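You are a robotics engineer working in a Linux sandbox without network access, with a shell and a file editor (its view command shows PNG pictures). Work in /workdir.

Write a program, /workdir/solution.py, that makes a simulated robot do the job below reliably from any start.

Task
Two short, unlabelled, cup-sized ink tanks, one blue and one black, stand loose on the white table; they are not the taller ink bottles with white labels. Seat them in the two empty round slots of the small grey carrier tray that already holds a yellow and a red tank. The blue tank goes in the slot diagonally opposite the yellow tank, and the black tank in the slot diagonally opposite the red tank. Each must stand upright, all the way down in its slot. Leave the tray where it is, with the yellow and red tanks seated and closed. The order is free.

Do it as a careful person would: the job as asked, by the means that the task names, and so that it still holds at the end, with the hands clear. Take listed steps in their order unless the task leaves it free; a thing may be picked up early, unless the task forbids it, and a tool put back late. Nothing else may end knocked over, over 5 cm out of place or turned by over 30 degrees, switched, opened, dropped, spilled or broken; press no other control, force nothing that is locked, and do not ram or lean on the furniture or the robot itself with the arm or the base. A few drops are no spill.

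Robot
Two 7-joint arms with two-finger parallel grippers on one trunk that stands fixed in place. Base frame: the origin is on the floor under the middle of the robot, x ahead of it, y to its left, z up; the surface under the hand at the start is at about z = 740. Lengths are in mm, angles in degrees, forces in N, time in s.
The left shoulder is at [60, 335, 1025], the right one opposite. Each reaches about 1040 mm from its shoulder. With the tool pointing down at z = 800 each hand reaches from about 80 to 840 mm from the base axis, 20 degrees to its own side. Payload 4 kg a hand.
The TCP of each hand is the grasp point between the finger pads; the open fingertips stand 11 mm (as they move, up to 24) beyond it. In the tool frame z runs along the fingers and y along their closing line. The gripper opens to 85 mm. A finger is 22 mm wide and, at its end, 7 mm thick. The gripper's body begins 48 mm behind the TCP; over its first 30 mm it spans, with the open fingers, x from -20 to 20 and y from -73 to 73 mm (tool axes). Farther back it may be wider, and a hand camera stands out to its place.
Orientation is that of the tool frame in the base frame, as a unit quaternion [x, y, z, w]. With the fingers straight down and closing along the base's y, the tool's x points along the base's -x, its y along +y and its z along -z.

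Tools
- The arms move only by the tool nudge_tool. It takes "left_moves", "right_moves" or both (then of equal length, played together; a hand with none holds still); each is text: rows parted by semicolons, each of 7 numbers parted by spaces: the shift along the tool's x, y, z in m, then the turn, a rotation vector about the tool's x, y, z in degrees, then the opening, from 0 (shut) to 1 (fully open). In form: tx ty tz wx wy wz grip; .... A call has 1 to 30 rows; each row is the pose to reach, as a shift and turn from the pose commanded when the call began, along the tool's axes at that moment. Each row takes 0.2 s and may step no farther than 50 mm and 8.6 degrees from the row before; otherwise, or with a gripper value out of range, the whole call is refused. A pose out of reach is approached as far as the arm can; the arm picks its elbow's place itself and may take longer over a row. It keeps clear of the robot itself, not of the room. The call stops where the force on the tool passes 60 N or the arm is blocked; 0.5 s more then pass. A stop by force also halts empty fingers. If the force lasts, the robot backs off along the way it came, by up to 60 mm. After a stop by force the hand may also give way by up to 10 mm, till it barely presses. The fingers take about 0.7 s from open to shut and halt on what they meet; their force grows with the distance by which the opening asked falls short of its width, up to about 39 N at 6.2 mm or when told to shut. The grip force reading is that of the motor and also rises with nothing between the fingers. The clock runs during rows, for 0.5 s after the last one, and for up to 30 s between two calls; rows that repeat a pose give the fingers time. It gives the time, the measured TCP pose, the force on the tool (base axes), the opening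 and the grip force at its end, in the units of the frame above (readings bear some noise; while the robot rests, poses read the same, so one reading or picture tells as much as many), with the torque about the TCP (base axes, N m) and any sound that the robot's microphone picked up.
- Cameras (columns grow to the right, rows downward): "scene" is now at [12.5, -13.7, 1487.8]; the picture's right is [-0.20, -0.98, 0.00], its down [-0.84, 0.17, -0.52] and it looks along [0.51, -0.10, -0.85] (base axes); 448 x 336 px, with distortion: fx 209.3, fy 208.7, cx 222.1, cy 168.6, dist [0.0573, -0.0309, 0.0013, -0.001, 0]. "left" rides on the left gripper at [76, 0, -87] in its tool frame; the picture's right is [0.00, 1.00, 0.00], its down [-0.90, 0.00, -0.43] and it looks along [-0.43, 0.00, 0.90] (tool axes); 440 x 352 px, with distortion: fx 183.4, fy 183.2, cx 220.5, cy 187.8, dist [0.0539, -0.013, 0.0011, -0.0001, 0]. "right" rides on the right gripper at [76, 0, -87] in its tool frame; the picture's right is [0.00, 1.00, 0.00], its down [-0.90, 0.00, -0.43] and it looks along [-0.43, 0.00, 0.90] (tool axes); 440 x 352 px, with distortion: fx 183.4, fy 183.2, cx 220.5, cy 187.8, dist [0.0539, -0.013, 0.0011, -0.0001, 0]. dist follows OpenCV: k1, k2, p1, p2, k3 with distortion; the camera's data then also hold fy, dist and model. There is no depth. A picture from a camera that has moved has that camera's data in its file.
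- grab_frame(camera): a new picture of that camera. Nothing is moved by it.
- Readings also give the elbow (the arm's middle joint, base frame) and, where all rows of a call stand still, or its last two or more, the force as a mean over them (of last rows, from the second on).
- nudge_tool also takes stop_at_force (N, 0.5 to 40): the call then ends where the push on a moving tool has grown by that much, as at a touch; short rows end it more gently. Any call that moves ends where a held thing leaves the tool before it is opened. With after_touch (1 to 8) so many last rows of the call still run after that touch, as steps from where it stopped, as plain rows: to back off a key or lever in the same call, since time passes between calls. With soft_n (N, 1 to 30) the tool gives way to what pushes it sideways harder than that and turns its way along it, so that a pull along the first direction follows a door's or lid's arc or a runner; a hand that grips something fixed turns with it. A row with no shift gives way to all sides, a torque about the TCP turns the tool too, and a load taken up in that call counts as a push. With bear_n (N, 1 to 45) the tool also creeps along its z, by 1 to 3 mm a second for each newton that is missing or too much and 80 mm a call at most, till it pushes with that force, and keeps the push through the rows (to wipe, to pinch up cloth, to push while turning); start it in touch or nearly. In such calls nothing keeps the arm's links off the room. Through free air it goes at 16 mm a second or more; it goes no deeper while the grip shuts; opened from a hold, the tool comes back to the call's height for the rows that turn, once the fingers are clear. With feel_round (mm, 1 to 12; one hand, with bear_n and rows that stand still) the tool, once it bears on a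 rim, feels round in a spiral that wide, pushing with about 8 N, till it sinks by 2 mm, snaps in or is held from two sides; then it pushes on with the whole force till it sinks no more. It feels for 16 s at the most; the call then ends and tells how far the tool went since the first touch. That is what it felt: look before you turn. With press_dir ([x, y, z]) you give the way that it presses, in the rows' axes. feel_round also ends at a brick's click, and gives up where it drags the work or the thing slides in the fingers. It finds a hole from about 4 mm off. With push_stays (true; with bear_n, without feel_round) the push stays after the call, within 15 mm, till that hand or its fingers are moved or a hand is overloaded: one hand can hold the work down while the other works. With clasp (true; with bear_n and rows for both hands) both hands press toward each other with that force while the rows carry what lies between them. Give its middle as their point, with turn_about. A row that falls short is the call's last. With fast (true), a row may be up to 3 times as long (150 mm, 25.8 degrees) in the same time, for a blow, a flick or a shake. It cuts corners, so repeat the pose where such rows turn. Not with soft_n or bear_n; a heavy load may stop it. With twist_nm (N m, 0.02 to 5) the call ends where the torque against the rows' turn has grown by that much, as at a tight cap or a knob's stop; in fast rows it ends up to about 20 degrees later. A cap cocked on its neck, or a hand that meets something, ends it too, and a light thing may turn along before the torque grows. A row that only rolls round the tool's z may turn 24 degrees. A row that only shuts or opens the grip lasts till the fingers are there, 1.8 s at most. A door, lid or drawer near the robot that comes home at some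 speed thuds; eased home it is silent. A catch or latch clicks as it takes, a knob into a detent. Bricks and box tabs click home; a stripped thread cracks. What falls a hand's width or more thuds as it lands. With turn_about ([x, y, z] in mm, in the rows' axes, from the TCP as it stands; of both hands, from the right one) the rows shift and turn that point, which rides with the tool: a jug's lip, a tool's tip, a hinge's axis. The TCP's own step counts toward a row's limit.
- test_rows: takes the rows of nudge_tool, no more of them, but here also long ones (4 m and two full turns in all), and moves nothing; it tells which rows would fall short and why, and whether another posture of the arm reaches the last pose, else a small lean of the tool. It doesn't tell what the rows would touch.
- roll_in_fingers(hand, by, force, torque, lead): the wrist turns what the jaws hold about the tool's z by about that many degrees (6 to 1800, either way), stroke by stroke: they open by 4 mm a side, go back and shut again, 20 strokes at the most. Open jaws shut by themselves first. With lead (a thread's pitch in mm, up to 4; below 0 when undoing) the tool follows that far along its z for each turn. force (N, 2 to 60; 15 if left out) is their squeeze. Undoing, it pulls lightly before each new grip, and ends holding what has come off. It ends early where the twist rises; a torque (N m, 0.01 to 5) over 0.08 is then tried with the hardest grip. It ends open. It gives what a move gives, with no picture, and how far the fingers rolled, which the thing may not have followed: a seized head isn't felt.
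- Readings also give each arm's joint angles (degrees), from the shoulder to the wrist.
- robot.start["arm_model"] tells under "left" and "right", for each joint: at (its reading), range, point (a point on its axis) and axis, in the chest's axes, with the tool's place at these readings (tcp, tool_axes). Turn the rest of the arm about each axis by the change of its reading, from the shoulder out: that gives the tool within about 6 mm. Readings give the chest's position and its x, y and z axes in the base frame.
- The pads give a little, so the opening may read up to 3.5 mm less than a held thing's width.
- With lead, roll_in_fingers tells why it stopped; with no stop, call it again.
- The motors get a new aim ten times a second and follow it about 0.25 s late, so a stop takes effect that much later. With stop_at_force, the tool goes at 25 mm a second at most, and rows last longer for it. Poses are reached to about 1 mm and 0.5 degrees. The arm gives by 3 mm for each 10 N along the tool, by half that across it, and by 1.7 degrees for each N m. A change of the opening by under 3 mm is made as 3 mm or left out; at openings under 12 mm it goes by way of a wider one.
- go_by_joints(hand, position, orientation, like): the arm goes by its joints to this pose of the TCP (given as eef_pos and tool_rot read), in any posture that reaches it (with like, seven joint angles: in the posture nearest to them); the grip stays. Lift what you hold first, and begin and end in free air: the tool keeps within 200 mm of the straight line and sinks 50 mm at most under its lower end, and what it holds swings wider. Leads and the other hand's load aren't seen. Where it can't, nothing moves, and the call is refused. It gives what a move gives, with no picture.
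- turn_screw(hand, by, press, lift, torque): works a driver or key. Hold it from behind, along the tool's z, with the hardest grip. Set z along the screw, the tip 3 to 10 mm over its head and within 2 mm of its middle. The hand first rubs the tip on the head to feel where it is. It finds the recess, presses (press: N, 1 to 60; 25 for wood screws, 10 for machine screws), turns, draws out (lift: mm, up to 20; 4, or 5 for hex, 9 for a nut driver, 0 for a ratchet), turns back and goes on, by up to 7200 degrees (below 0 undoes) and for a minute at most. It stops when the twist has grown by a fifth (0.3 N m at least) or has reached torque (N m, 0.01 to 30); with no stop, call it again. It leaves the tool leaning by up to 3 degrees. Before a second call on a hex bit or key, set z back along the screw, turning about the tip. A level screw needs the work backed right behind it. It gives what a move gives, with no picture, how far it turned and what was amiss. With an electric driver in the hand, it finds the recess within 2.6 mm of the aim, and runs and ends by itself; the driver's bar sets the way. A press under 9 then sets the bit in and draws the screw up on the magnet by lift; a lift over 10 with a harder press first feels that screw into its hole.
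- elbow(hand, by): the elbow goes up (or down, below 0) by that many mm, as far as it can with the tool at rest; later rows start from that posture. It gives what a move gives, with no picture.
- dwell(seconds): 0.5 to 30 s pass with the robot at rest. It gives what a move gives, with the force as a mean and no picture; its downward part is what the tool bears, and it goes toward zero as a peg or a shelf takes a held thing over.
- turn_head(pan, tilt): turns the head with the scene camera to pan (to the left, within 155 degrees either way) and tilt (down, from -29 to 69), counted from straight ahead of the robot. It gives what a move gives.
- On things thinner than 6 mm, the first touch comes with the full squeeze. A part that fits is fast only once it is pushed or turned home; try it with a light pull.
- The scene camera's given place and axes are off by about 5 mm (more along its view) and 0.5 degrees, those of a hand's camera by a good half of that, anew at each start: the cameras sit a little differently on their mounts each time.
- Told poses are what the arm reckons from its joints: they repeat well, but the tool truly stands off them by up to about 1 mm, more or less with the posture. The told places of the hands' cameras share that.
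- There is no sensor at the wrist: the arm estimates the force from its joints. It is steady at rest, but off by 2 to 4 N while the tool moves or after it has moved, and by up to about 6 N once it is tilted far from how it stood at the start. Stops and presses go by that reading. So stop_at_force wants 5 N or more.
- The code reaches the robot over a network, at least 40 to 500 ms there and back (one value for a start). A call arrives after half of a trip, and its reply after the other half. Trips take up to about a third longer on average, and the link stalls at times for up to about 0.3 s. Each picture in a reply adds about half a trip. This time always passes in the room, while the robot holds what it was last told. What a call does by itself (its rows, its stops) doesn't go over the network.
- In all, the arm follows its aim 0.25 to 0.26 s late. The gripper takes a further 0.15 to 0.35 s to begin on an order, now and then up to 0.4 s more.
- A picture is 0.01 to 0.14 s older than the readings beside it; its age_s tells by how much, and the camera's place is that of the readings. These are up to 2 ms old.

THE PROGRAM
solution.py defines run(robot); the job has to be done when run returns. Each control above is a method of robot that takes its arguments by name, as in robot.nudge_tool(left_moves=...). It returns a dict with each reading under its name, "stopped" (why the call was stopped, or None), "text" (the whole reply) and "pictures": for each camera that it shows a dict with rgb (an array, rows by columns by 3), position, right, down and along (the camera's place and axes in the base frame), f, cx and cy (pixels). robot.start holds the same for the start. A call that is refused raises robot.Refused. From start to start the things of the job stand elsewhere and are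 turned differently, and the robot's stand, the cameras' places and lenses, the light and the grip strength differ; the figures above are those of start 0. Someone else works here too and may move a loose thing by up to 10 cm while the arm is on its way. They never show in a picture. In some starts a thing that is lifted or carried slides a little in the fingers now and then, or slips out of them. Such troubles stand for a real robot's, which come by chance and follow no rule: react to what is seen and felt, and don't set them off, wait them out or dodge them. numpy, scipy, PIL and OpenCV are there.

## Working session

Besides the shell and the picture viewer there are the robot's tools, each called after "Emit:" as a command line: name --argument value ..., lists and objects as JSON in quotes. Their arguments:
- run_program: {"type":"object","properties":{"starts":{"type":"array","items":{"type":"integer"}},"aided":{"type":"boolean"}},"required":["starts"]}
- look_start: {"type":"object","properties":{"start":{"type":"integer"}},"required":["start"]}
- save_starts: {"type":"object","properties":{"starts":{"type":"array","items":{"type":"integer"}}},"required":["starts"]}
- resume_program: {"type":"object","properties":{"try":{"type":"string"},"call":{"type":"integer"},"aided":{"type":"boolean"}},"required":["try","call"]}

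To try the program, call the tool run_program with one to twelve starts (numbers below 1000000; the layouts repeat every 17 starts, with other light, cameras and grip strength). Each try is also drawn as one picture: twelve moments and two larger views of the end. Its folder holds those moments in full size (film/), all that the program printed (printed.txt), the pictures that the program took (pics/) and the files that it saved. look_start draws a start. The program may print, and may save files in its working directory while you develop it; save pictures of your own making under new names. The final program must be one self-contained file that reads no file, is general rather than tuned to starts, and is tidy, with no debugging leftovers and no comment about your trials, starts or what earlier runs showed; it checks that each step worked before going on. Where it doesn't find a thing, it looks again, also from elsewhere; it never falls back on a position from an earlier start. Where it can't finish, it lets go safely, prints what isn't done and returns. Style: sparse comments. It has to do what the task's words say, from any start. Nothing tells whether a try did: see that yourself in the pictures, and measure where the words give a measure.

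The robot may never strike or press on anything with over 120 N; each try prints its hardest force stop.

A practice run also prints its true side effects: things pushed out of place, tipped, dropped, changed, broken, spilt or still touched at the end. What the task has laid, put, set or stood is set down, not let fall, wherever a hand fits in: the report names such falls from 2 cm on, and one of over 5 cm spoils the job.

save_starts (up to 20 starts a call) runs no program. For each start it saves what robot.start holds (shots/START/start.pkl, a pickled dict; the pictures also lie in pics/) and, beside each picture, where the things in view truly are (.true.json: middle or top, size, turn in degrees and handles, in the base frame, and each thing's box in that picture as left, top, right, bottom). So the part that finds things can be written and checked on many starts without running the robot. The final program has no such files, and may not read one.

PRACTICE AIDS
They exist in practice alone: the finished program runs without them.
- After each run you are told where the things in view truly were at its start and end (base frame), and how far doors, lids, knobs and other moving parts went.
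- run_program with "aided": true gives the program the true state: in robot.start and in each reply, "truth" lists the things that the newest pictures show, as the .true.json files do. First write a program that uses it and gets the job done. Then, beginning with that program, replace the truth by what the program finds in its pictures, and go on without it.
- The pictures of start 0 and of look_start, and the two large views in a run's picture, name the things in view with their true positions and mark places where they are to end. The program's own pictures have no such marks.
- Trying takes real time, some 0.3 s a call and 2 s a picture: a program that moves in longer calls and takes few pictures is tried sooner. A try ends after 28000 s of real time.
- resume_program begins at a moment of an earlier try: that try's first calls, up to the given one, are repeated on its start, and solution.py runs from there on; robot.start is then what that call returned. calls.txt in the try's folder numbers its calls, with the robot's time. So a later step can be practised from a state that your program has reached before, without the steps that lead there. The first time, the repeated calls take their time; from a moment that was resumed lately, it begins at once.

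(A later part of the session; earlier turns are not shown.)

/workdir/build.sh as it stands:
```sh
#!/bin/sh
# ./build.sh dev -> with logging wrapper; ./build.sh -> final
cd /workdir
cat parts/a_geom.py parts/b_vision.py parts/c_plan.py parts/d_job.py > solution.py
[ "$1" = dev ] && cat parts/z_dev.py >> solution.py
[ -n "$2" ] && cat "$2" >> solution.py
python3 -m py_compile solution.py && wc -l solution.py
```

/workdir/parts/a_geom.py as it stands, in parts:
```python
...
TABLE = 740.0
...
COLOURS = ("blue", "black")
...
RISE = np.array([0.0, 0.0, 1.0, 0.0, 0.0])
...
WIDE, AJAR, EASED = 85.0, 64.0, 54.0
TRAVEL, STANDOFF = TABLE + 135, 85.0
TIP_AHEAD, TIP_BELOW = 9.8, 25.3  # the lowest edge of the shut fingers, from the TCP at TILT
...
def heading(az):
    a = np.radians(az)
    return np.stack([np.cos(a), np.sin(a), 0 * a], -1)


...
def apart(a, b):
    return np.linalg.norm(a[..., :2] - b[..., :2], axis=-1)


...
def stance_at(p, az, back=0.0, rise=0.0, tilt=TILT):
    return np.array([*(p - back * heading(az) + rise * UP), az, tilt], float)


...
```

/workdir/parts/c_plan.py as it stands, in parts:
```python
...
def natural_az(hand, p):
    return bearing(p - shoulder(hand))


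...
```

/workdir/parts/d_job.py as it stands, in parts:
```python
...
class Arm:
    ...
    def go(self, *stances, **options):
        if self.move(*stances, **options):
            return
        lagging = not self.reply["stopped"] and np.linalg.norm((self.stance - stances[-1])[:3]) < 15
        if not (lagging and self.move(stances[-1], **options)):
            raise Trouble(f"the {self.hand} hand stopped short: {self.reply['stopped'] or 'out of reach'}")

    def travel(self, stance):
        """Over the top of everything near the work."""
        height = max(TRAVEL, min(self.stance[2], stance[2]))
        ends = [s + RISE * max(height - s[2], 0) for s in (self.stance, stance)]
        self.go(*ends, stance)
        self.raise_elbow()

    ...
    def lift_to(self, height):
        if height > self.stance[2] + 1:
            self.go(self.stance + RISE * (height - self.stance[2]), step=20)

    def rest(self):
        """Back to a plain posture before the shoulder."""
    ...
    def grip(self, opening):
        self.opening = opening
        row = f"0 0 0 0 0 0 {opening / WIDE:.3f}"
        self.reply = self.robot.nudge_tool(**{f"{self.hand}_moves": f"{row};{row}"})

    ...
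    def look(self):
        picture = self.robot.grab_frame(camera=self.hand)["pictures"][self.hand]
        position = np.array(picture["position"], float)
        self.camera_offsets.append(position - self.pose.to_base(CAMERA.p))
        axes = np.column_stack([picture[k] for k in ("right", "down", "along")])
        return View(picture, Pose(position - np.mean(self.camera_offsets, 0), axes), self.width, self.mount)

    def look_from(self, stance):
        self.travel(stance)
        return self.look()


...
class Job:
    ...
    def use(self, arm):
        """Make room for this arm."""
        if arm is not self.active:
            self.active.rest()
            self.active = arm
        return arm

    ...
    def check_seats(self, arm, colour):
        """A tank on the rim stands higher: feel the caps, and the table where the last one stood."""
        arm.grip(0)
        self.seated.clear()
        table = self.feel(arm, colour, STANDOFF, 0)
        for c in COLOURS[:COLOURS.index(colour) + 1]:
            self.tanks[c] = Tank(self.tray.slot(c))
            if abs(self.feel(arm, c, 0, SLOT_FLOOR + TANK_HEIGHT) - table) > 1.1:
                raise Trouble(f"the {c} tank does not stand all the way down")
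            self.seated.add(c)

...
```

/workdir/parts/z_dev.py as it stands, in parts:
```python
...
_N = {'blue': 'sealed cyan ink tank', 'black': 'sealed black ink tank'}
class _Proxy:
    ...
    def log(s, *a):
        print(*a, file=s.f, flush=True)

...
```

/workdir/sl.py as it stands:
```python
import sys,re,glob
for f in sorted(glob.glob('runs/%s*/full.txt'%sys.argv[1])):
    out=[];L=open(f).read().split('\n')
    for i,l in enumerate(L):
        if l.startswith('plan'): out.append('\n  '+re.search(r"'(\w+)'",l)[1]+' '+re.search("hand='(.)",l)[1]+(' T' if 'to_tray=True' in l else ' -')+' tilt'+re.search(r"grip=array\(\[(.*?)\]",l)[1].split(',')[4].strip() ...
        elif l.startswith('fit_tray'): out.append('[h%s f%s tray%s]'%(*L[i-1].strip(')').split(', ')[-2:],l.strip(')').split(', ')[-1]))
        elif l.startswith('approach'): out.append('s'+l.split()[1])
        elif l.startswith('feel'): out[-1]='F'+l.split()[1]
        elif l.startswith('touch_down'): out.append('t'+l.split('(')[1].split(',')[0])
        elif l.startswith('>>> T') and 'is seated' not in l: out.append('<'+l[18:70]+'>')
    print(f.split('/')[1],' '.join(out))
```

```bash
cd /workdir && python3 sl.py 014; for r in 0 9; do grep -B8 -A0 -E '^touch_down \(76' runs/014_start$r/full.txt | grep pic | cut -c1-150; done
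```

```text
014_start0 
  blue r T tilt45. t792.2 [h18.68 f0.89 tray1.0] s0.1 t798.1 F-0.3 F1.0 <the blue tank does not stand all the way down> 
  blue r T tilt45. t788.9 
  blue r T tilt45. t792.4 [h18.72 f0.85 tray1.0] s0.2 t798.0 F-0.4 F1.5 <the blue tank does not stand all the way down> 
  blue r T tilt45. t789.9 
  blue r T tilt45. t792.1 [h18.74 f0.85 tray1.0] s0.3 t794.9 F-0.3 F-0.4 
  black r T tilt45. t792.3 [h18.51 f0.63 tray1.0] s0.0 t797.9 F-0.5 F-0.3 F-0.5
014_start9 
  blue r T tilt45. t792.1 [h18.3 f0.77 tray1.0] s0.8 t795.3 F-0.6 F-0.1 
  black r T tilt45. t791.7 [h18.03 f0.83 tray1.0] s0.0 t797.2 F-0.7 F-0.5 F-0.5
    #74 pic 17 [('blue', [772.0, -73.0, 786.0], 94.0, 4), ('black', [564.0, -167.0, 782.0], 131.0, 0)]
    #146 pic 30 [('blue', [773.0, -71.0, 786.0], 96.0, 5), ('black', [564.0, -167.0, 782.0], 131.0, 0)]
    #272 pic 50 [('blue', [773.0, -72.0, 785.0], 96.0, 0), ('black', [727.0, -71.0, 785.0], 178.0, 0)]
    #73 pic 17 [('blue', [874.0, -23.0, 785.0], 170.0, 0), ('black', [756.0, 51.0, 782.0], 23.0, 0)]
    #116 pic 25 [('blue', [874.0, -23.0, 785.0], 170.0, 0), ('black', [828.0, -22.0, 785.0], 7.0, 0)]
```

```bash
cd /workdir
sed -i 's/- table) > 1.1:/- table) > 0.9:/' parts/d_job.py
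cat > knock.py <<'E'

_work = Job.work
def _w(self):
    P = self.main.robot
    for a in self.arms.values(): a.rest()
    a = self.arms['right']; a.look_from(np.array([450, -50, 1050, 0, 25.]))
    rng = np.random.default_rng(int(sum(P.start['right_joint angles']) * 10) % 1000 + SEED)
    for c in COLOURS:
        p = np.array([*P.T[_N[c]]['centre'][:2], TABLE]); o = np.array(P.T[_N[COLOURS[1 - COLOURS.index(c)]]]['centre'])
        a = self.use(self.arms['left' if p[1] > 150 else 'right']); a.grip(0)
        for _ in range(100):
            d = rng.uniform(-180, 180); q = p + 90 * heading(d)
            tx = P.T['ink tank holder']['centre']
            if tx[0] - 250 < q[0] < tx[0] - 30 and apart(q, np.array(tx)) > 100 and apart(q, o) > 70 and apart(p - 30 * heading(d), o) > 70: break
        s = stance_at(p - 25 * heading(d), natural_az(a.hand, p), TIP_AHEAD, 76 + TIP_BELOW)
        a.travel(s + RISE * 40); a.go(s); a.go(s + np.append(68 * heading(d), (0, 0)), step=10); a.lift_to(TRAVEL + 40); a.look(); a.grip(WIDE)
        P.log('knocked', c, d, P.T[_N[c]])
    self.use(self.arms['right']).rest()
    _work(self)
Job.work = _w
SEED = 0
E
./build.sh dev knock.py
```

```text
1174 solution.py
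```

Emit:
run_program --starts '[0,7,14,1]' --aided true

```text
start 0: the program ran to its end; ended at 471 s after 233 calls; force stops 0; side effects: none; picture: runs/015_start0/film.png
truly, at the start (base frame, mm): sealed cyan ink tank middle [578.0, 43.0, 782.0], turned 93.0 degrees; cyan tank seat top [772.0, -72.0, 743.0], turned -90.0 degrees; sealed black ink tank middle [564.0, -167.0, 782.0], turned 131.0 degrees; black tank seat top [727.0, -72.0, 743.0], turned -90.0 degrees; funnel middle [775.0, -315.0, 769.0], turned -70.0 degrees; yellow ink tank middle [727.0, -28.0, 782.0], turned -90.0 degrees; magenta tank stopper middle [773.0, -28.0, 825.0], turned -90.0 degrees; ink tube middle [776.0, 98.0, 821.0]; magenta ink tank middle [773.0, -28.0, 782.0], turned -90.0 degrees; ink tank holder middle [750.0, -50.0, 746.0], turned -90.0 degrees
truly, at the end (base frame, mm): sealed cyan ink tank middle [773.0, -72.0, 785.0], turned 92.0 degrees; cyan tank seat top [772.0, -72.0, 743.0], turned -90.0 degrees; sealed black ink tank middle [728.0, -72.0, 785.0], turned -179.0 degrees; black tank seat top [727.0, -72.0, 743.0], turned -90.0 degrees; spray bottle trigger middle [755.0, 587.0, 965.0], turned to -0.0 degrees (shut 0.0, open 20.0); spray bottle middle [755.0, 550.0, 875.0], turned -90.0 degrees; index card middle [650.0, 650.0, 740.0], turned -5.0 degrees; waste ink beaker middle [770.0, -515.0, 778.0], turned -90.0 degrees; funnel middle [775.0, -315.0, 769.0], turned -70.0 degrees
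truly, parts that move: spray bottle trigger turns from 0 (shut) to 20 (open) degrees: -0 at the start, -0 to -0 on the way, -0 at the end; control panel turns from 0 (shut) to 72 (open) degrees: 57 at the start, 57 to 57 on the way, 57 at the end; output tray slides from 0 (shut) to 160 (open) mm: 160 at the start, 160 to 160 on the way, 160 at the end; start key slides from 0 (shut) to 1 (open) mm: -0 at the start, -0 to -0 on the way, -0 at the end; feed key slides from 0 (shut) to 1 (open) mm: -0 at the start, -0 to -0 on the way, -0 at the end; stop key slides from 0 (shut) to 1 (open) mm: -0 at the start, -0 to -0 on the way, -0 at the end; ink key slides from 0 (shut) to 1 (open) mm: -0 at the start, -0 to -0 on the way, -0 at the end; mouse button slides from 0 (shut) to 1 (open) mm: -0 at the start, -0 to -0 on the way, -0 at the end
459s The blue tank is seated.
459s The black tank is seated.

start 7: the program crashed; ended at 25 s after 6 calls; force stops 0; side effects: none; picture: runs/015_start7/film.png
truly, at the start (base frame, mm): sealed cyan ink tank middle [667.0, 258.0, 782.0], turned -1.0 degrees; cyan tank seat top [823.0, 28.0, 743.0], turned -90.0 degrees; sealed black ink tank middle [538.0, -141.0, 782.0], turned 31.0 degrees; black tank seat top [778.0, 28.0, 743.0], turned -90.0 degrees
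truly, at the end (base frame, mm): sealed cyan ink tank middle [667.0, 258.0, 782.0], turned -1.0 degrees; cyan tank seat top [823.0, 28.0, 743.0], turned -90.0 degrees; sealed black ink tank middle [538.0, -141.0, 782.0], turned 31.0 degrees; black tank seat top [778.0, 28.0, 743.0], turned -90.0 degrees
Traceback (most recent call last):
  File "solution.py", line 1151, in run
    _run(P)
    ~~~~^^^
  File "solution.py", line 1077, in run
    job.work()
    ~~~~~~~~^^
  File "solution.py", line 1166, in _w
    tx = P.T['ink tank holder']['centre']
         ~~~^^^^^^^^^^^^^^^^^^^
KeyError: 'ink tank holder'

start 14: the program crashed; ended at 20 s after 5 calls; force stops 0; side effects: none; picture: runs/015_start14/film.png
truly, at the start (base frame, mm): sealed cyan ink tank middle [616.0, 147.0, 782.0], turned 138.0 degrees; cyan tank seat top [873.0, -22.0, 743.0], turned -90.0 degrees; sealed black ink tank middle [652.0, -284.0, 782.0], turned -140.0 degrees; black tank seat top [828.0, -22.0, 743.0], turned -90.0 degrees; yellow tank stopper middle [827.0, 22.0, 825.0], turned -90.0 degrees; ink tube middle [876.0, 148.0, 821.0]; yellow ink tank middle [827.0, 22.0, 782.0], turned -90.0 degrees
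truly, at the end (base frame, mm): sealed cyan ink tank middle [616.0, 147.0, 782.0], turned 138.0 degrees; cyan tank seat top [873.0, -22.0, 743.0], turned -90.0 degrees; sealed black ink tank middle [652.0, -284.0, 782.0], turned -140.0 degrees; black tank seat top [828.0, -22.0, 743.0], turned -90.0 degrees; yellow tank stopper middle [827.0, 22.0, 825.0], turned -90.0 degrees
Traceback (most recent call last):
  File "solution.py", line 1151, in run
    _run(P)
    ~~~~^^^
  File "solution.py", line 1077, in run
    job.work()
    ~~~~~~~~^^
  File "solution.py", line 1166, in _w
    tx = P.T['ink tank holder']['centre']
         ~~~^^^^^^^^^^^^^^^^^^^
KeyError: 'ink tank holder'

start 1: the program crashed; ended at 19 s after 5 calls; force stops 0; side effects: none; picture: runs/015_start1/film.png
truly, at the start (base frame, mm): sealed cyan ink tank middle [543.0, 117.0, 782.0], turned -86.0 degrees; cyan tank seat top [822.0, -72.0, 743.0], turned -90.0 degrees; sealed black ink tank middle [665.0, -137.0, 782.0], turned 23.0 degrees; black tank seat top [777.0, -72.0, 743.0], turned -90.0 degrees; ink tube middle [826.0, 98.0, 821.0]; funnel middle [825.0, -315.0, 769.0], turned -70.0 degrees; yellow ink tank middle [777.0, -28.0, 782.0], turned -90.0 degrees
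truly, at the end (base frame, mm): sealed cyan ink tank middle [543.0, 117.0, 782.0], turned -86.0 degrees; cyan tank seat top [822.0, -72.0, 743.0], turned -90.0 degrees; sealed black ink tank middle [665.0, -137.0, 782.0], turned 23.0 degrees; black tank seat top [777.0, -72.0, 743.0], turned -90.0 degrees; yellow tank stopper middle [777.0, -28.0, 825.0], turned -90.0 degrees; air filter middle [789.0, -38.0, 830.0], turned -90.0 degrees; yellow ink tank middle [777.0, -28.0, 782.0], turned -90.0 degrees; spray bottle middle [805.0, 550.0, 875.0], turned -90.0 degrees; index card middle [700.0, 650.0, 740.0], turned -5.0 degrees
Traceback (most recent call last):
  File "solution.py", line 1151, in run
    _run(P)
    ~~~~^^^
  File "solution.py", line 1077, in run
    job.work()
    ~~~~~~~~^^
  File "solution.py", line 1166, in _w
    tx = P.T['ink tank holder']['centre']
         ~~~^^^^^^^^^^^^^^^^^^^
KeyError: 'ink tank holder'
```

```bash
cd /workdir && python3 sl.py 015; grep -h knocked runs/015*/full.txt | cut -c1-190
```

```text
015_start0 
  blue l - tilt-18. t783.8 
  blue r T tilt45. t792.6 [h18.75 f0.89 tray1.0] s0.5 t795.4 F-0.4 F-0.3 
  black r - tilt-18. t782.3 
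  black r T tilt45. t791.8 [h18.88 f0.76 tray1.0] s0.2 t795.0 F-0.5 F-0.4 F-0.3
015_start1 
015_start14 
015_start7 
knocked blue 36.370417580788285 {'name': 'sealed cyan ink tank', 'centre': [634.0, 65.0, 764.0], 'size': [41.0, 41.0, 83.0], 'yaw': 121.0, 'tilt': 84, 'foot_top_z': [738.0, 790.0]}
knocked black 35.17966790625087 {'name': 'sealed black ink tank', 'centre': [610.0, -132.0, 759.0], 'size': [41.0, 41.0, 83.0], 'yaw': 127.0, 'tilt': 91, 'foot_top_z': [737.0, 782.0]}
```

```bash
cd /workdir && sed -i "s/a.look_from(np.array(\[450, -50, 1050, 0, 25.\]))/a.look_from(np.array([450, -50, 1050, 0, 25.])); a.look_from(np.array([620, 0, 1050, 0, 35.]))/" knock.py && ./build.sh dev knock.py
```

```text
1174 solution.py
```

Emit:
run_program --starts '[7,14,1,12]' --aided true

```text
start 7: the program ran to its end; ended at 497 s after 254 calls; force stops 0; side effects: none; picture: runs/016_start7/film.png
truly, at the start (base frame, mm): sealed cyan ink tank middle [667.0, 258.0, 782.0], turned -1.0 degrees; cyan tank seat top [823.0, 28.0, 743.0], turned -90.0 degrees; sealed black ink tank middle [538.0, -141.0, 782.0], turned 31.0 degrees; black tank seat top [778.0, 28.0, 743.0], turned -90.0 degrees
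truly, at the end (base frame, mm): sealed cyan ink tank middle [823.0, 28.0, 785.0], turned -176.0 degrees; sealed black ink tank middle [778.0, 28.0, 785.0], turned 89.0 degrees; black tank seat top [778.0, 28.0, 743.0], turned -90.0 degrees
truly, parts that move: start key slides from 0 (shut) to 1 (open) mm: -0 at the start, -0 to -0 on the way, -0 at the end; stop key slides from 0 (shut) to 1 (open) mm: -0 at the start, -0 to -0 on the way, -0 at the end; feed key slides from 0 (shut) to 1 (open) mm: -0 at the start, -0 to -0 on the way, -0 at the end; ink key slides from 0 (shut) to 1 (open) mm: -0 at the start, -0 to -0 on the way, -0 at the end; menu key slides from 0 (shut) to 1 (open) mm: -0 at the start, -0 to -0 on the way, -0 at the end; computer power button slides from 0 (shut) to 2 (open) mm: -0 at the start, -0 to -0 on the way, -0 at the end; control panel turns from 0 (shut) to 72 (open) degrees: 57 at the start, 57 to 57 on the way, 57 at the end; mouse button slides from 0 (shut) to 1 (open) mm: -0 at the start, -0 to -0 on the way, -0 at the end
487s The blue tank is seated.
487s The black tank is seated.

start 14: the program ran to its end; ended at 515 s after 259 calls; force stops 0; side effects: none; picture: runs/016_start14/film.png
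truly, at the start (base frame, mm): sealed cyan ink tank middle [616.0, 147.0, 782.0], turned 138.0 degrees; cyan tank seat top [873.0, -22.0, 743.0], turned -90.0 degrees; sealed black ink tank middle [652.0, -284.0, 782.0], turned -140.0 degrees; black tank seat top [828.0, -22.0, 743.0], turned -90.0 degrees; yellow tank stopper middle [827.0, 22.0, 825.0], turned -90.0 degrees; ink tube middle [876.0, 148.0, 821.0]; yellow ink tank middle [827.0, 22.0, 782.0], turned -90.0 degrees
truly, at the end (base frame, mm): sealed cyan ink tank middle [873.0, -22.0, 785.0], turned 79.0 degrees; sealed black ink tank middle [828.0, -22.0, 785.0], turned -173.0 degrees; black tank seat top [828.0, -22.0, 743.0], turned -90.0 degrees
truly, parts that move: start key slides from 0 (shut) to 1 (open) mm: -0 at the start, -0 to -0 on the way, -0 at the end; stop key slides from 0 (shut) to 1 (open) mm: -0 at the start, -0 to -0 on the way, -0 at the end; feed key slides from 0 (shut) to 1 (open) mm: -0 at the start, -0 to -0 on the way, -0 at the end; ink key slides from 0 (shut) to 1 (open) mm: -0 at the start, -0 to -0 on the way, -0 at the end; control panel turns from 0 (shut) to 72 (open) degrees: 57 at the start, 57 to 57 on the way, 57 at the end; mouse button slides from 0 (shut) to 1 (open) mm: -0 at the start, -0 to -0 on the way, -0 at the end; computer power button slides from 0 (shut) to 2 (open) mm: -0 at the start, -0 to -0 on the way, -0 at the end; output tray slides from 0 (shut) to 160 (open) mm: 160 at the start, 160 to 160 on the way, 160 at the end
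513s The blue tank is seated.
513s The black tank is seated.

start 1: the program ran to its end; ended at 196 s after 101 calls; force stops 0; side effects: none; picture: runs/016_start1/film.png
truly, at the start (base frame, mm): sealed cyan ink tank middle [543.0, 117.0, 782.0], turned -86.0 degrees; cyan tank seat top [822.0, -72.0, 743.0], turned -90.0 degrees; sealed black ink tank middle [665.0, -137.0, 782.0], turned 23.0 degrees; black tank seat top [777.0, -72.0, 743.0], turned -90.0 degrees; ink tube middle [826.0, 98.0, 821.0]; funnel middle [825.0, -315.0, 769.0], turned -70.0 degrees; yellow ink tank middle [777.0, -28.0, 782.0], turned -90.0 degrees
truly, at the end (base frame, mm): sealed cyan ink tank middle [565.0, 160.0, 782.0], turned 158.0 degrees; cyan tank seat top [822.0, -72.0, 743.0], turned -90.0 degrees; sealed black ink tank middle [683.0, -195.0, 759.0], turned 14.0 degrees; black tank seat top [777.0, -72.0, 743.0], turned -90.0 degrees; ink tube middle [826.0, 98.0, 821.0]; yellow tank stopper middle [777.0, -28.0, 825.0], turned -90.0 degrees; yellow ink tank middle [777.0, -28.0, 782.0], turned -90.0 degrees; air filter middle [811.0, -38.0, 830.0], turned -90.0 degrees; magenta tank stopper middle [823.0, -28.0, 825.0], turned -90.0 degrees; magenta ink tank middle [823.0, -28.0, 782.0], turned -90.0 degrees; ink tank holder middle [800.0, -50.0, 746.0], turned -90.0 degrees; colour test page middle [960.0, 256.0, 776.0], its own corners [[1111.0, 155.0, 776.0], [1106.0, 365.0, 776.0], [809.0, 357.0, 776.0], [815.0, 147.0, 776.0]], 100% lying open; control panel middle [978.0, 255.0, 861.0], turned to 57.0 degrees (shut 0.0, open 72.0); output tray middle [975.0, 254.0, 774.0], slid to 160.0 (shut 0.0, open 160.0)
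truly, parts that move: stop key slides from 0 (shut) to 1 (open) mm: -0 at the start, -0 to -0 on the way, -0 at the end; start key slides from 0 (shut) to 1 (open) mm: -0 at the start, -0 to -0 on the way, -0 at the end; feed key slides from 0 (shut) to 1 (open) mm: -0 at the start, -0 to -0 on the way, -0 at the end; ink key slides from 0 (shut) to 1 (open) mm: -0 at the start, -0 to -0 on the way, -0 at the end; clean key slides from 0 (shut) to 1 (open) mm: -0 at the start, -0 to -0 on the way, -0 at the end; mouse button slides from 0 (shut) to 1 (open) mm: -0 at the start, -0 to -0 on the way, -0 at the end; control panel turns from 0 (shut) to 72 (open) degrees: 57 at the start, 57 to 57 on the way, 57 at the end; computer power button slides from 0 (shut) to 2 (open) mm: -0 at the start, -0 to -0 on the way, -0 at the end
193s Trying again: the left hand stopped short: out of reach
196s Stopped: the left hand stopped short: out of reach
196s Not done: the blue tank is not seated.
196s Not done: the black tank is not seated.

start 12: the program ran to its end; ended at 302 s after 163 calls; force stops 0; side effects: none; picture: runs/016_start12/film.png
truly, at the start (base frame, mm): sealed cyan ink tank middle [654.0, 20.0, 782.0], turned 167.0 degrees; cyan tank seat top [873.0, -22.0, 743.0], turned -90.0 degrees; sealed black ink tank middle [575.0, -55.0, 782.0], turned 168.0 degrees; black tank seat top [828.0, -22.0, 743.0], turned -90.0 degrees
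truly, at the end (base frame, mm): sealed cyan ink tank middle [873.0, -22.0, 785.0], turned -179.0 degrees; cyan tank seat top [873.0, -22.0, 743.0], turned -90.0 degrees; sealed black ink tank middle [828.0, -22.0, 785.0], turned 178.0 degrees; black tank seat top [828.0, -22.0, 743.0], turned -90.0 degrees
truly, parts that move: start key slides from 0 (shut) to 1 (open) mm: -0 at the start, -0 to -0 on the way, -0 at the end; feed key slides from 0 (shut) to 1 (open) mm: -0 at the start, -0 to -0 on the way, -0 at the end; mouse button slides from 0 (shut) to 1 (open) mm: -0 at the start, -0 to -0 on the way, -0 at the end; ink key slides from 0 (shut) to 1 (open) mm: -0 at the start, -0 to -0 on the way, -0 at the end; stop key slides from 0 (shut) to 1 (open) mm: -0 at the start, -0 to -0 on the way, -0 at the end; computer power button slides from 0 (shut) to 2 (open) mm: -0 at the start, -0 to -0 on the way, -0 at the end; control panel turns from 0 (shut) to 72 (open) degrees: 57 at the start, 57 to 57 on the way, 57 at the end
300s The blue tank is seated.
300s The black tank is seated.
```

```bash
cd /workdir && python3 sl.py 016; grep knocked runs/016*/full.txt | sed -E "s/'name.*'centre'//; s/'size[^]]*\]//" | cut -c1-150
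```

```text
016_start1 
  blue l - tilt-25. t781.5 <the left hand stopped short: out of reach>
016_start12 
  blue r T tilt45. t792.2 [h18.66 f0.82 tray1.0] s1.0 t795.2 F1.6 F1.9 
  black r T tilt45. t792.7 [h18.6 f0.48 tray1.0] s0.6 t796.1 F1.3 F1.8 F1.8
016_start14 
  blue l - tilt-25. t782.5 
  blue r T tilt45. t792.7 [h18.49 f0.88 tray1.0] s0.6 t795.9 F-0.3 F-0.1 
  black r - tilt20. t770.2 
  black r - tilt-25. t781.4 
  black r T tilt45. t791.9 [h18.22 f0.73 tray1.0] s0.0 t794.9 F-0.6 F-0.3 F-0.3
016_start7 
  blue l - tilt20. t770.2 
  blue l - tilt-25. t783.8 
  blue r T tilt45. t792.4 [h18.87 f0.91 tray1.0] s0.6 t795.4 F-0.6 F-0.6 
  black r - tilt-25. t783.2 
  black r T tilt45. t792.3 [h18.8 f0.92 tray1.0] s0.2 t795.3 F-0.5 F-0.6 F-0.6
runs/016_start1/full.txt:knocked blue 82.89428533160412 {: [538.0, 177.0, 759.0], , 'yaw': 161.0, 'tilt': 91, 'foot_top_z': [737.0, 782.0]}
runs/016_start1/full.txt:knocked black -80.14473737339308 {: [683.0, -195.0, 759.0], , 'yaw': 14.0, 'tilt': 91, 'foot_top_z': [737.0, 782.0]}
runs/016_start12/full.txt:knocked blue 60.376355611204644 {: [689.0, 67.0, 782.0], , 'yaw': 161.0, 'tilt': 0, 'foot_top_z': [740.0, 823.0]}
runs/016_start12/full.txt:knocked black 13.409723557639268 {: [631.0, -39.0, 782.0], , 'yaw': 175.0, 'tilt': 0, 'foot_top_z': [740.0, 823.0]}
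runs/016_start14/full.txt:knocked blue 80.37713551718804 {: [646.0, 200.0, 759.0], , 'yaw': 158.0, 'tilt': 91, 'foot_top_z': [737.0, 782.0]}
runs/016_start14/full.txt:knocked black 50.74271898254949 {: [699.0, -244.0, 759.0], , 'yaw': -26.0, 'tilt': 91, 'foot_top_z': [737.0, 782.0]}
runs/016_start7/full.txt:knocked blue 146.6378922429463 {: [612.0, 275.0, 759.0], , 'yaw': 88.0, 'tilt': 91, 'foot_top_z': [737.0, 782.0]}
runs/016_start7/full.txt:knocked black -38.765156854446445 {: [583.0, -179.0, 760.0], , 'yaw': 51.0, 'tilt': 91, 'foot_top_z': [733.0, 787.0]}
```

```bash
cd /workdir && ls && wc -l parts/*.py && cat build.sh && cat parts/d_job.py
```

```text
__pycache__
base_exp.py
build.sh
cam.py
e0.py
e1.py
e2.py
e3.py
e4.py
e5.py
e6.py
e7.py
e8.py
ev.py
kin.py
knock.py
lay.py
lg.sh
m1.png
m2.png
mont.py
mounts.pkl
parts
parts_old
pics
runs
shots
sl.py
solution.py
start0
sub.py
vw.py
  161 parts/a_geom.py
  292 parts/b_vision.py
  232 parts/c_plan.py
  397 parts/d_job.py
   71 parts/z_dev.py
 1153 total
#!/bin/sh
# ./build.sh dev -> with logging wrapper; ./build.sh -> final
cd /workdir
cat parts/a_geom.py parts/b_vision.py parts/c_plan.py parts/d_job.py > solution.py
[ "$1" = dev ] && cat parts/z_dev.py >> solution.py
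[ -n "$2" ] && cat "$2" >> solution.py
python3 -m py_compile solution.py && wc -l solution.py
# ---------------------------------------------------------------- moving

# Stances with y and az counted outward.
REST, REST_JOINTS = (420, 430, 1010, 0, 25), [-5, 1, -19, 121, 11, 34, -23]
OUTLOOKS = [(400, 270, 1000, 0, 25), (580, 240, 1000, 0, 28)]
MIDDLE_OUTLOOKS = [(560, -20, 1000, 0, 28), (410, 0, 1000, 0, 22)]
MORE_OUTLOOKS = [(640, 340, 1060, 0, 25), (620, 60, 1060, -15, 25), (340, 120, 1080, 0, 15)]


def mirrored(hand, stance):
    return np.array(stance, float) * (1, SIDE[hand], 1, SIDE[hand], 1)


class Arm:
    """One hand. Rows count from the pose last commanded, which is tracked in aim."""

    def __init__(self, robot, hand):
        self.robot, self.hand, self.reply = robot, hand, robot.start
        self.opening, self.mount, self.camera_offsets = WIDE, np.zeros(6), []
        self.resync(-180 * SIDE[hand])

    @property
    def pose(self):
        return Pose(np.array(self.reply[f"{self.hand}_eef_pos"], float),
                    Rotation.from_quat(self.reply[f"{self.hand}_tool_rot"]).as_matrix())

    @property
    def width(self):
        return self.reply[f"{self.hand}_grip_width"]

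    @property
    def holding(self):
        return self.opening == 0 and self.width > 6

    def resync(self, near_az):
        self.aim = self.pose
        _, y, z = self.aim.axes.T
        az = near_az + wrap(bearing(y) + 90 - near_az)
        self.stance = np.array([*self.aim.p, az, np.degrees(np.arctan2(z @ heading(az), -z[2]))])

    def rows(self, stances):
        rows = [(*self.aim.to_local(pose.p) / 1000, *self.aim.turn_to(pose), self.opening / WIDE)
                for pose in map(Pose.of, stances)]
        return {f"{self.hand}_moves": ";".join(" ".join(f"{v:.5f}" for v in row) for row in rows)}

    def can_reach(self, stances):
        path = between([self.stance, *stances], 400, 40)[1:]
        return "short" not in self.robot.test_rows(**self.rows(path))["text"]

    def move(self, *stances, step=35.0, **options):
        """Whether the hand got there."""
        path = between([self.stance, *stances], step)
        for first in range(0, len(path) - 1, 24):
            part = path[first:first + 25]
            self.reply = self.robot.nudge_tool(**self.rows([*part, part[-1]]), **options)
            goal, now = Pose.of(part[-1]), self.pose
            if self.reply["stopped"] or np.linalg.norm(now.p - goal.p) > 5 or np.linalg.norm(goal.turn_to(now)) > 3:
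                self.resync(part[:, 3].mean())
                return False
            self.aim = Pose(goal.p + 0.3 * (now.p - goal.p), goal.axes @ spin(goal.turn_to(now), 0.3))
            self.stance = part[-1]
        return True

    def go(self, *stances, **options):
        if self.move(*stances, **options):
            return
        lagging = not self.reply["stopped"] and np.linalg.norm((self.stance - stances[-1])[:3]) < 15
        if not (lagging and self.move(stances[-1], **options)):
            raise Trouble(f"the {self.hand} hand stopped short: {self.reply['stopped'] or 'out of reach'}")

    def travel(self, stance):
        """Over the top of everything near the work."""
        height = max(TRAVEL, min(self.stance[2], stance[2]))
        ends = [s + RISE * max(height - s[2], 0) for s in (self.stance, stance)]
        self.go(*ends, stance)
        self.raise_elbow()

    def go_level(self, stance):
        if apart(stance, self.stance) > 0.5:
            self.go(stance + RISE * (self.stance[2] - stance[2]), step=15)

    def lift_to(self, height):
        if height > self.stance[2] + 1:
            self.go(self.stance + RISE * (height - self.stance[2]), step=20)

    def rest(self):
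        """Back to a plain posture before the shoulder."""
        stance = mirrored(self.hand, REST)
        if self.stance[2] < TRAVEL + 100:
            self.travel(stance)
        self.reply = self.robot.go_by_joints(hand=self.hand, position=list(stance[:3]), like=REST_JOINTS,
                                             orientation=list(Rotation.from_matrix(tool_axes(stance)).as_quat()))
        self.resync(0)

    def raise_elbow(self):
        """The arm swings its elbow aside when the wrist is nearly straight; bring it back on top."""
        stance, across = self.stance, heading(natural_az(self.hand, self.aim.to_base(-WRIST * UP)) + 90)
        for _ in range(2):
            if abs(across @ (self.reply[f"{self.hand}_elbow"] - shoulder(self.hand))) > 60:
                self.reply = self.robot.elbow(hand=self.hand, by=200)
                self.resync(stance[3])
                self.go(stance)

    def grip(self, opening):
        self.opening = opening
        row = f"0 0 0 0 0 0 {opening / WIDE:.3f}"
        self.reply = self.robot.nudge_tool(**{f"{self.hand}_moves": f"{row};{row}"})

    def touch_down(self, expected):
        """Go down till the hand or its tank bears, and give its height then. An early stop is tried again."""
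        goal, before, loaded = self.stance + RISE * (expected - 10 - self.stance[2]), np.inf, self.holding
        for _ in range(4):
            arrived = self.move(goal, step=2.0, stop_at_force=6)
            if loaded and not self.holding:
                raise Trouble("the tank slipped out")
            if arrived:
                raise Trouble("nothing was felt where it should be")
            height = self.pose.p[2]
            if height < expected + 1.5 or height > before - 1.5:
                break
            before = height
            self.move(self.stance + RISE * 3)
        return height

    def release(self, opening=AJAR, back=0.0):
        self.grip(opening)
        away = shifted(self.stance, -back)
        self.go(away, away + RISE * max(TRAVEL - away[2], 0), step=25)

    def look(self):
        picture = self.robot.grab_frame(camera=self.hand)["pictures"][self.hand]
        position = np.array(picture["position"], float)
        self.camera_offsets.append(position - self.pose.to_base(CAMERA.p))
        axes = np.column_stack([picture[k] for k in ("right", "down", "along")])
        return View(picture, Pose(position - np.mean(self.camera_offsets, 0), axes), self.width, self.mount)

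    def look_from(self, stance):
        self.travel(stance)
        return self.look()


# ---------------------------------------------------------------- the job

# Offsets from the slot's middle (ahead, left) to feel at; the second is surely on the rim.
RIM_TRIES = [(0, 0), (-6, 0), (0, 0), (2, 0), (-2, 0), (0, 2), (0, -2), (0, 0)]


class Job:
    def __init__(self, robot):
        self.arms = {hand: Arm(robot, hand) for hand in SIDE}
        self.main = self.active = self.arms["right"]
        self.tray = self.desk = None
        self.tray_measured = False
        self.tanks, self.seated, self.ruled_out = {}, set(), {c: [] for c in COLOURS}

    def use(self, arm):
        """Make room for this arm."""
        if arm is not self.active:
            self.active.rest()
            self.active = arm
        return arm

    def survey(self):
        views = []
        for rounds in ({"left": [REST] + OUTLOOKS, "right": OUTLOOKS + MIDDLE_OUTLOOKS}, dict.fromkeys(SIDE, MORE_OUTLOOKS)):
            for hand, places in rounds.items():
                arm = self.use(self.arms[hand])
                arm.grip(WIDE)
                views += [arm.look_from(mirrored(hand, place)) for place in places]
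            patch = Patch(views, (400, -520), (1000, 560), 3.0)
            score, tray = patch.find_tray()
            if score < 0.25:
                continue
            if not self.tray_measured or apart(tray.p, self.tray.p) > 12:
                self.tray, self.tray_measured = tray, False
            for colour in set(COLOURS) - self.seated:
                score, self.tanks[colour] = patch.find_tank(colour, self.tray, self.ruled_out[colour])
                if score < 0.35:
                    del self.tanks[colour]
            self.desk = Desk(views, self.tray, self.tanks.values())
            if len(self.tanks) == len(COLOURS):
                return
        if self.tray is None:
            raise Trouble("the tray is not in sight")

    def feet(self):
        return [tank.spine()[0] for tank in self.tanks.values()]

    def measure_tray(self):
        self.main = arm = max(self.arms.values(), key=lambda a: reach(a.hand, seat_stance(self.tray, "blue")))
        self.use(arm).grip(WIDE)
        az, side = self.tray.entry("black"), self.tray.side
        views = [arm.look_from(stance_at(self.tray.p, az + side * turn, back, rise, tilt))
                 for turn, back, rise, tilt in ((-35, 130, 145, 45), (0, 190, 230, 35), (0, 125, 135, 45))]
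        tray, mount, fit = calibrate(views, self.tray, self.feet())
        if fit < 0.6:
            self.desk = None
            raise Trouble("the tray's slots are not clear to see")
        self.tray, arm.mount, self.tray_measured = tray, mount, True

    def inspect(self, colour):
        """Look at a tank from both sides and from above, and put right what is known of it."""
        p = np.append(self.tanks[colour].p[:2], TABLE)

        def hover(arm):
            return stance_at(p, natural_az(arm.hand, p), SHALLOW, TRAVEL - TABLE)

        arm = self.use(max(self.arms.values(), key=lambda a: min(reach(a.hand, hover(a)), 50) + 30 * (a is self.main)))
        arm.grip(WIDE)
        stances = [shifted(hover(arm), -45, aside) + RISE * 20 for aside in (70, -70)] + [hover(arm)]
        views = [arm.look_from(self.desk.drawn_in(stance)) for stance in stances]
        score, tank = Patch(views, p - 150, p + 150, 2.0).find_tank(colour, self.tray)
        if score < 0.42:
            self.ruled_out[colour] = self.ruled_out[colour][-1:] + [p]
            self.desk = None
            raise Trouble(f"the {colour} tank is not where it was")
        self.tanks[colour] = tank
        if apart(tank.p, p) > 25:
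            return False
        if not tank.lying:
            fitted, fit = fit_tank(views[-1], colour, tank)
            self.tanks[colour] = fitted if fit > 0.3 else tank
        return True

    def plan(self, colour, to_tray):
        for plan in Planner(self.desk, self.tray, self.tanks, colour, self.main.hand).plans(to_tray):
            arm = self.use(self.arms[plan.hand])
            if arm.can_reach([plan.grip + RISE * 80, plan.grip, *plan.path, plan.end]):
                return arm, plan
        self.desk = None
        raise Trouble(f"no way to move the {colour} tank")

    def pick(self, arm, colour, plan):
        """Close on the tank; gives the hand's height at which it stands on the table."""
        tank = self.tanks[colour]
        view = arm.look_from(plan.grip + RISE * (TRAVEL - plan.grip[2]))
        if not still_there(view, colour, tank):
            raise Trouble(f"the {colour} tank has been moved")
        arm.grip(AJAR)
        arm.go(plan.grip, step=5, stop_at_force=9)
        if not tank.lying:
            seen, fit = fit_tank(arm.look(), colour, tank)
            if fit < 0.2:
                raise Trouble(f"the {colour} tank is not between the fingers")
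            if apart(seen.p, tank.p) > 1.2:
                arm.go(plan.grip + np.append(seen.p - tank.p, (0, 0)))
            self.tanks[colour] = seen
        arm.grip(0)
        if not 35 < arm.width < 45:
            raise Trouble(f"the fingers did not close on the {colour} tank")
        return arm.pose.p[2] + plan.end[2] - plan.grip[2]

    def carry(self, arm, colour, plan):
        """In short stretches, so that a slip is felt soon."""
        width, tank = arm.width, self.tanks[colour]
        for stance in between([plan.grip, *plan.path], 70, 30)[1:]:
            arrived = arm.move(stance, step=18)
            self.tanks[colour] = replace(tank, p=np.append(shifted(arm.stance, SHALLOW)[:2], tank.p[2]))
            if abs(arm.width - width) > 1.5 or not arrived:
                raise Trouble(f"the {colour} tank slipped, or the hand was stopped")
        arm.raise_elbow()

    def line_up(self, arm, colour, ground):
        """The held tank stands before its slot and one picture shows both. Gives the stance that
        brings them together, and the tank in the tool's frame."""
        view = arm.look()
        tank, fit = fit_tank(view, colour, Tank(np.append(shifted(arm.stance, SHALLOW)[:2], TABLE)), 2.0)
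        self.tanks[colour] = tank
        self.tray, tray_fit = fit_tray(view, self.tray, self.feet())
        if fit < 0.2 or abs((tank.p - view.tool.p) @ heading(arm.stance[3]) - SHALLOW) > 3:
            raise Trouble(f"the {colour} tank has shifted in the fingers")
        if tray_fit < 0.5:
            self.tray_measured = False
            raise Trouble("the tray is not where it was")
        over = np.array([*(view.tool.p + self.tray.slot(colour) - tank.p)[:2], ground, *arm.stance[3:]])
        return over, replace(tank, p=view.tool.to_local(tank.p))

    def approach(self, arm, colour, over, held):
        """Bring the tank over its slot. Gives how far it has slid: its ink then looks smaller."""
        width = arm.width
        arm.lift_to(over[2] + SLOT_RIM + 10)
        arm.go_level(shifted(over, -58))
        view = arm.look()
        seen, fit = fit_tank(view, colour, replace(held, p=view.tool.to_base(held.p)), 2.0)
        slide = max((view.camera().p[2] - seen.p[2] - INK_HEIGHT) * (held.half / seen.half - 1), 0)
        if fit < 0.2 or slide > 12:
            raise Trouble(f"the {colour} tank slipped")
        arm.lift_to(over[2] + slide + SLOT_RIM + 10)
        for short in (38, 19, 0):
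            if abs(arm.width - width) > 1.5:
                raise Trouble(f"the {colour} tank slipped")
            arm.go_level(shifted(over, -short))
            self.tanks[colour] = Tank(np.append(shifted(arm.stance, SHALLOW)[:2], TABLE))
        return slide

    def seat(self, arm, colour, ground):
        """The slot's floor is felt as lying lower than its rim. The rim's height is known from the
        table, or felt anew if the tank has slid."""
        over, held = self.line_up(arm, colour, ground)
        height = ground + SLOT_FLOOR + self.approach(arm, colour, over, held)
        rim = ground + SLOT_RIM + 0.3
        for offset in RIM_TRIES:
            arm.lift_to(height + 9)
            arm.go_level(shifted(over, *offset))
            height = arm.touch_down(rim - SLOT_RIM + SLOT_FLOOR)
            if height < rim - 1.7:
                arm.release(EASED, 22)
                return
            rim = max(rim, height)
        self.tray_measured = False
        raise Trouble(f"the {colour} tank did not go down in its slot")

    def feel(self, arm, colour, back, top):
        """By how much the surface under the shut fingers, back from a slot, is higher than top."""
        touch = stance_at(np.append(self.tray.slot(colour)[:2], TABLE), self.tray.entry(colour),
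                          back + TIP_AHEAD, top + TIP_BELOW)
        arm.go_level(touch)
        arm.go(touch + RISE * 12)
        height = arm.touch_down(touch[2] + 1)
        arm.lift_to(TRAVEL)
        return height - touch[2]

    def check_seats(self, arm, colour):
        """A tank on the rim stands higher: feel the caps, and the table where the last one stood."""
        arm.grip(0)
        self.seated.clear()
        table = self.feel(arm, colour, STANDOFF, 0)
        for c in COLOURS[:COLOURS.index(colour) + 1]:
            self.tanks[c] = Tank(self.tray.slot(c))
            if abs(self.feel(arm, c, 0, SLOT_FLOOR + TANK_HEIGHT) - table) > 0.9:
                raise Trouble(f"the {c} tank does not stand all the way down")
            self.seated.add(c)

    def advance(self, colour):
        """Take one tank one step on: out of the way, onto its foot, into reach, or into its slot."""
        blockers = [c for c, tank in self.tanks.items()
                    if c != colour and c not in self.seated and in_the_way(tank, self.tray, colour)]
        colour = (blockers + [colour])[0]
        if not self.inspect(colour):
            return
        on_table = apart(self.tanks[colour].p, self.tray.p) > 70
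        arm, plan = self.plan(colour, not blockers)
        expected = self.pick(arm, colour, plan)
        self.carry(arm, colour, plan)
        ground = arm.touch_down(expected)
        if plan.to_tray and on_table and -2.5 < ground - expected < 8:
            self.seat(arm, colour, ground)
            self.check_seats(arm, colour)
        else:
            self.tanks[colour] = Tank(np.append(shifted(arm.stance, SHALLOW)[:2], TABLE))
            arm.release()

    def let_go(self):
        """Set down what is held and take the hand up."""
        arm = self.active
        if arm.holding:
            try:
                arm.touch_down(TABLE + 32)
            except Trouble:
                pass
        if arm.holding:
            arm.grip(EASED)
        arm.move(arm.stance + RISE * max(TRAVEL - arm.stance[2], 0), step=20)
        arm.rest()
        arm.grip(WIDE)

    def work(self):
        for arm in self.arms.values():
            arm.rest()
        misses = 0
        for _ in range(60):
            left = [c for c in COLOURS if c not in self.seated]
            if not left or misses > 20:
                return
            try:
                if self.desk is None or left[0] not in self.tanks:
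                    self.survey()
                if left[0] not in self.tanks:
                    raise Trouble(f"the {left[0]} tank is not in sight")
                if not self.tray_measured:
                    self.measure_tray()
                self.advance(left[0])
            except (Trouble, self.main.robot.Refused) as trouble:
                print(f"Trying again: {trouble}")
                misses += 1
                self.let_go()


def run(robot):
    job = Job(robot)
    try:
        job.work()
        job.active.rest()
    except (Trouble, robot.Refused) as trouble:
        print(f"Stopped: {trouble}")
    for colour in COLOURS:
        print(f"The {colour} tank is seated." if colour in job.seated else f"Not done: the {colour} tank is not seated.")
```

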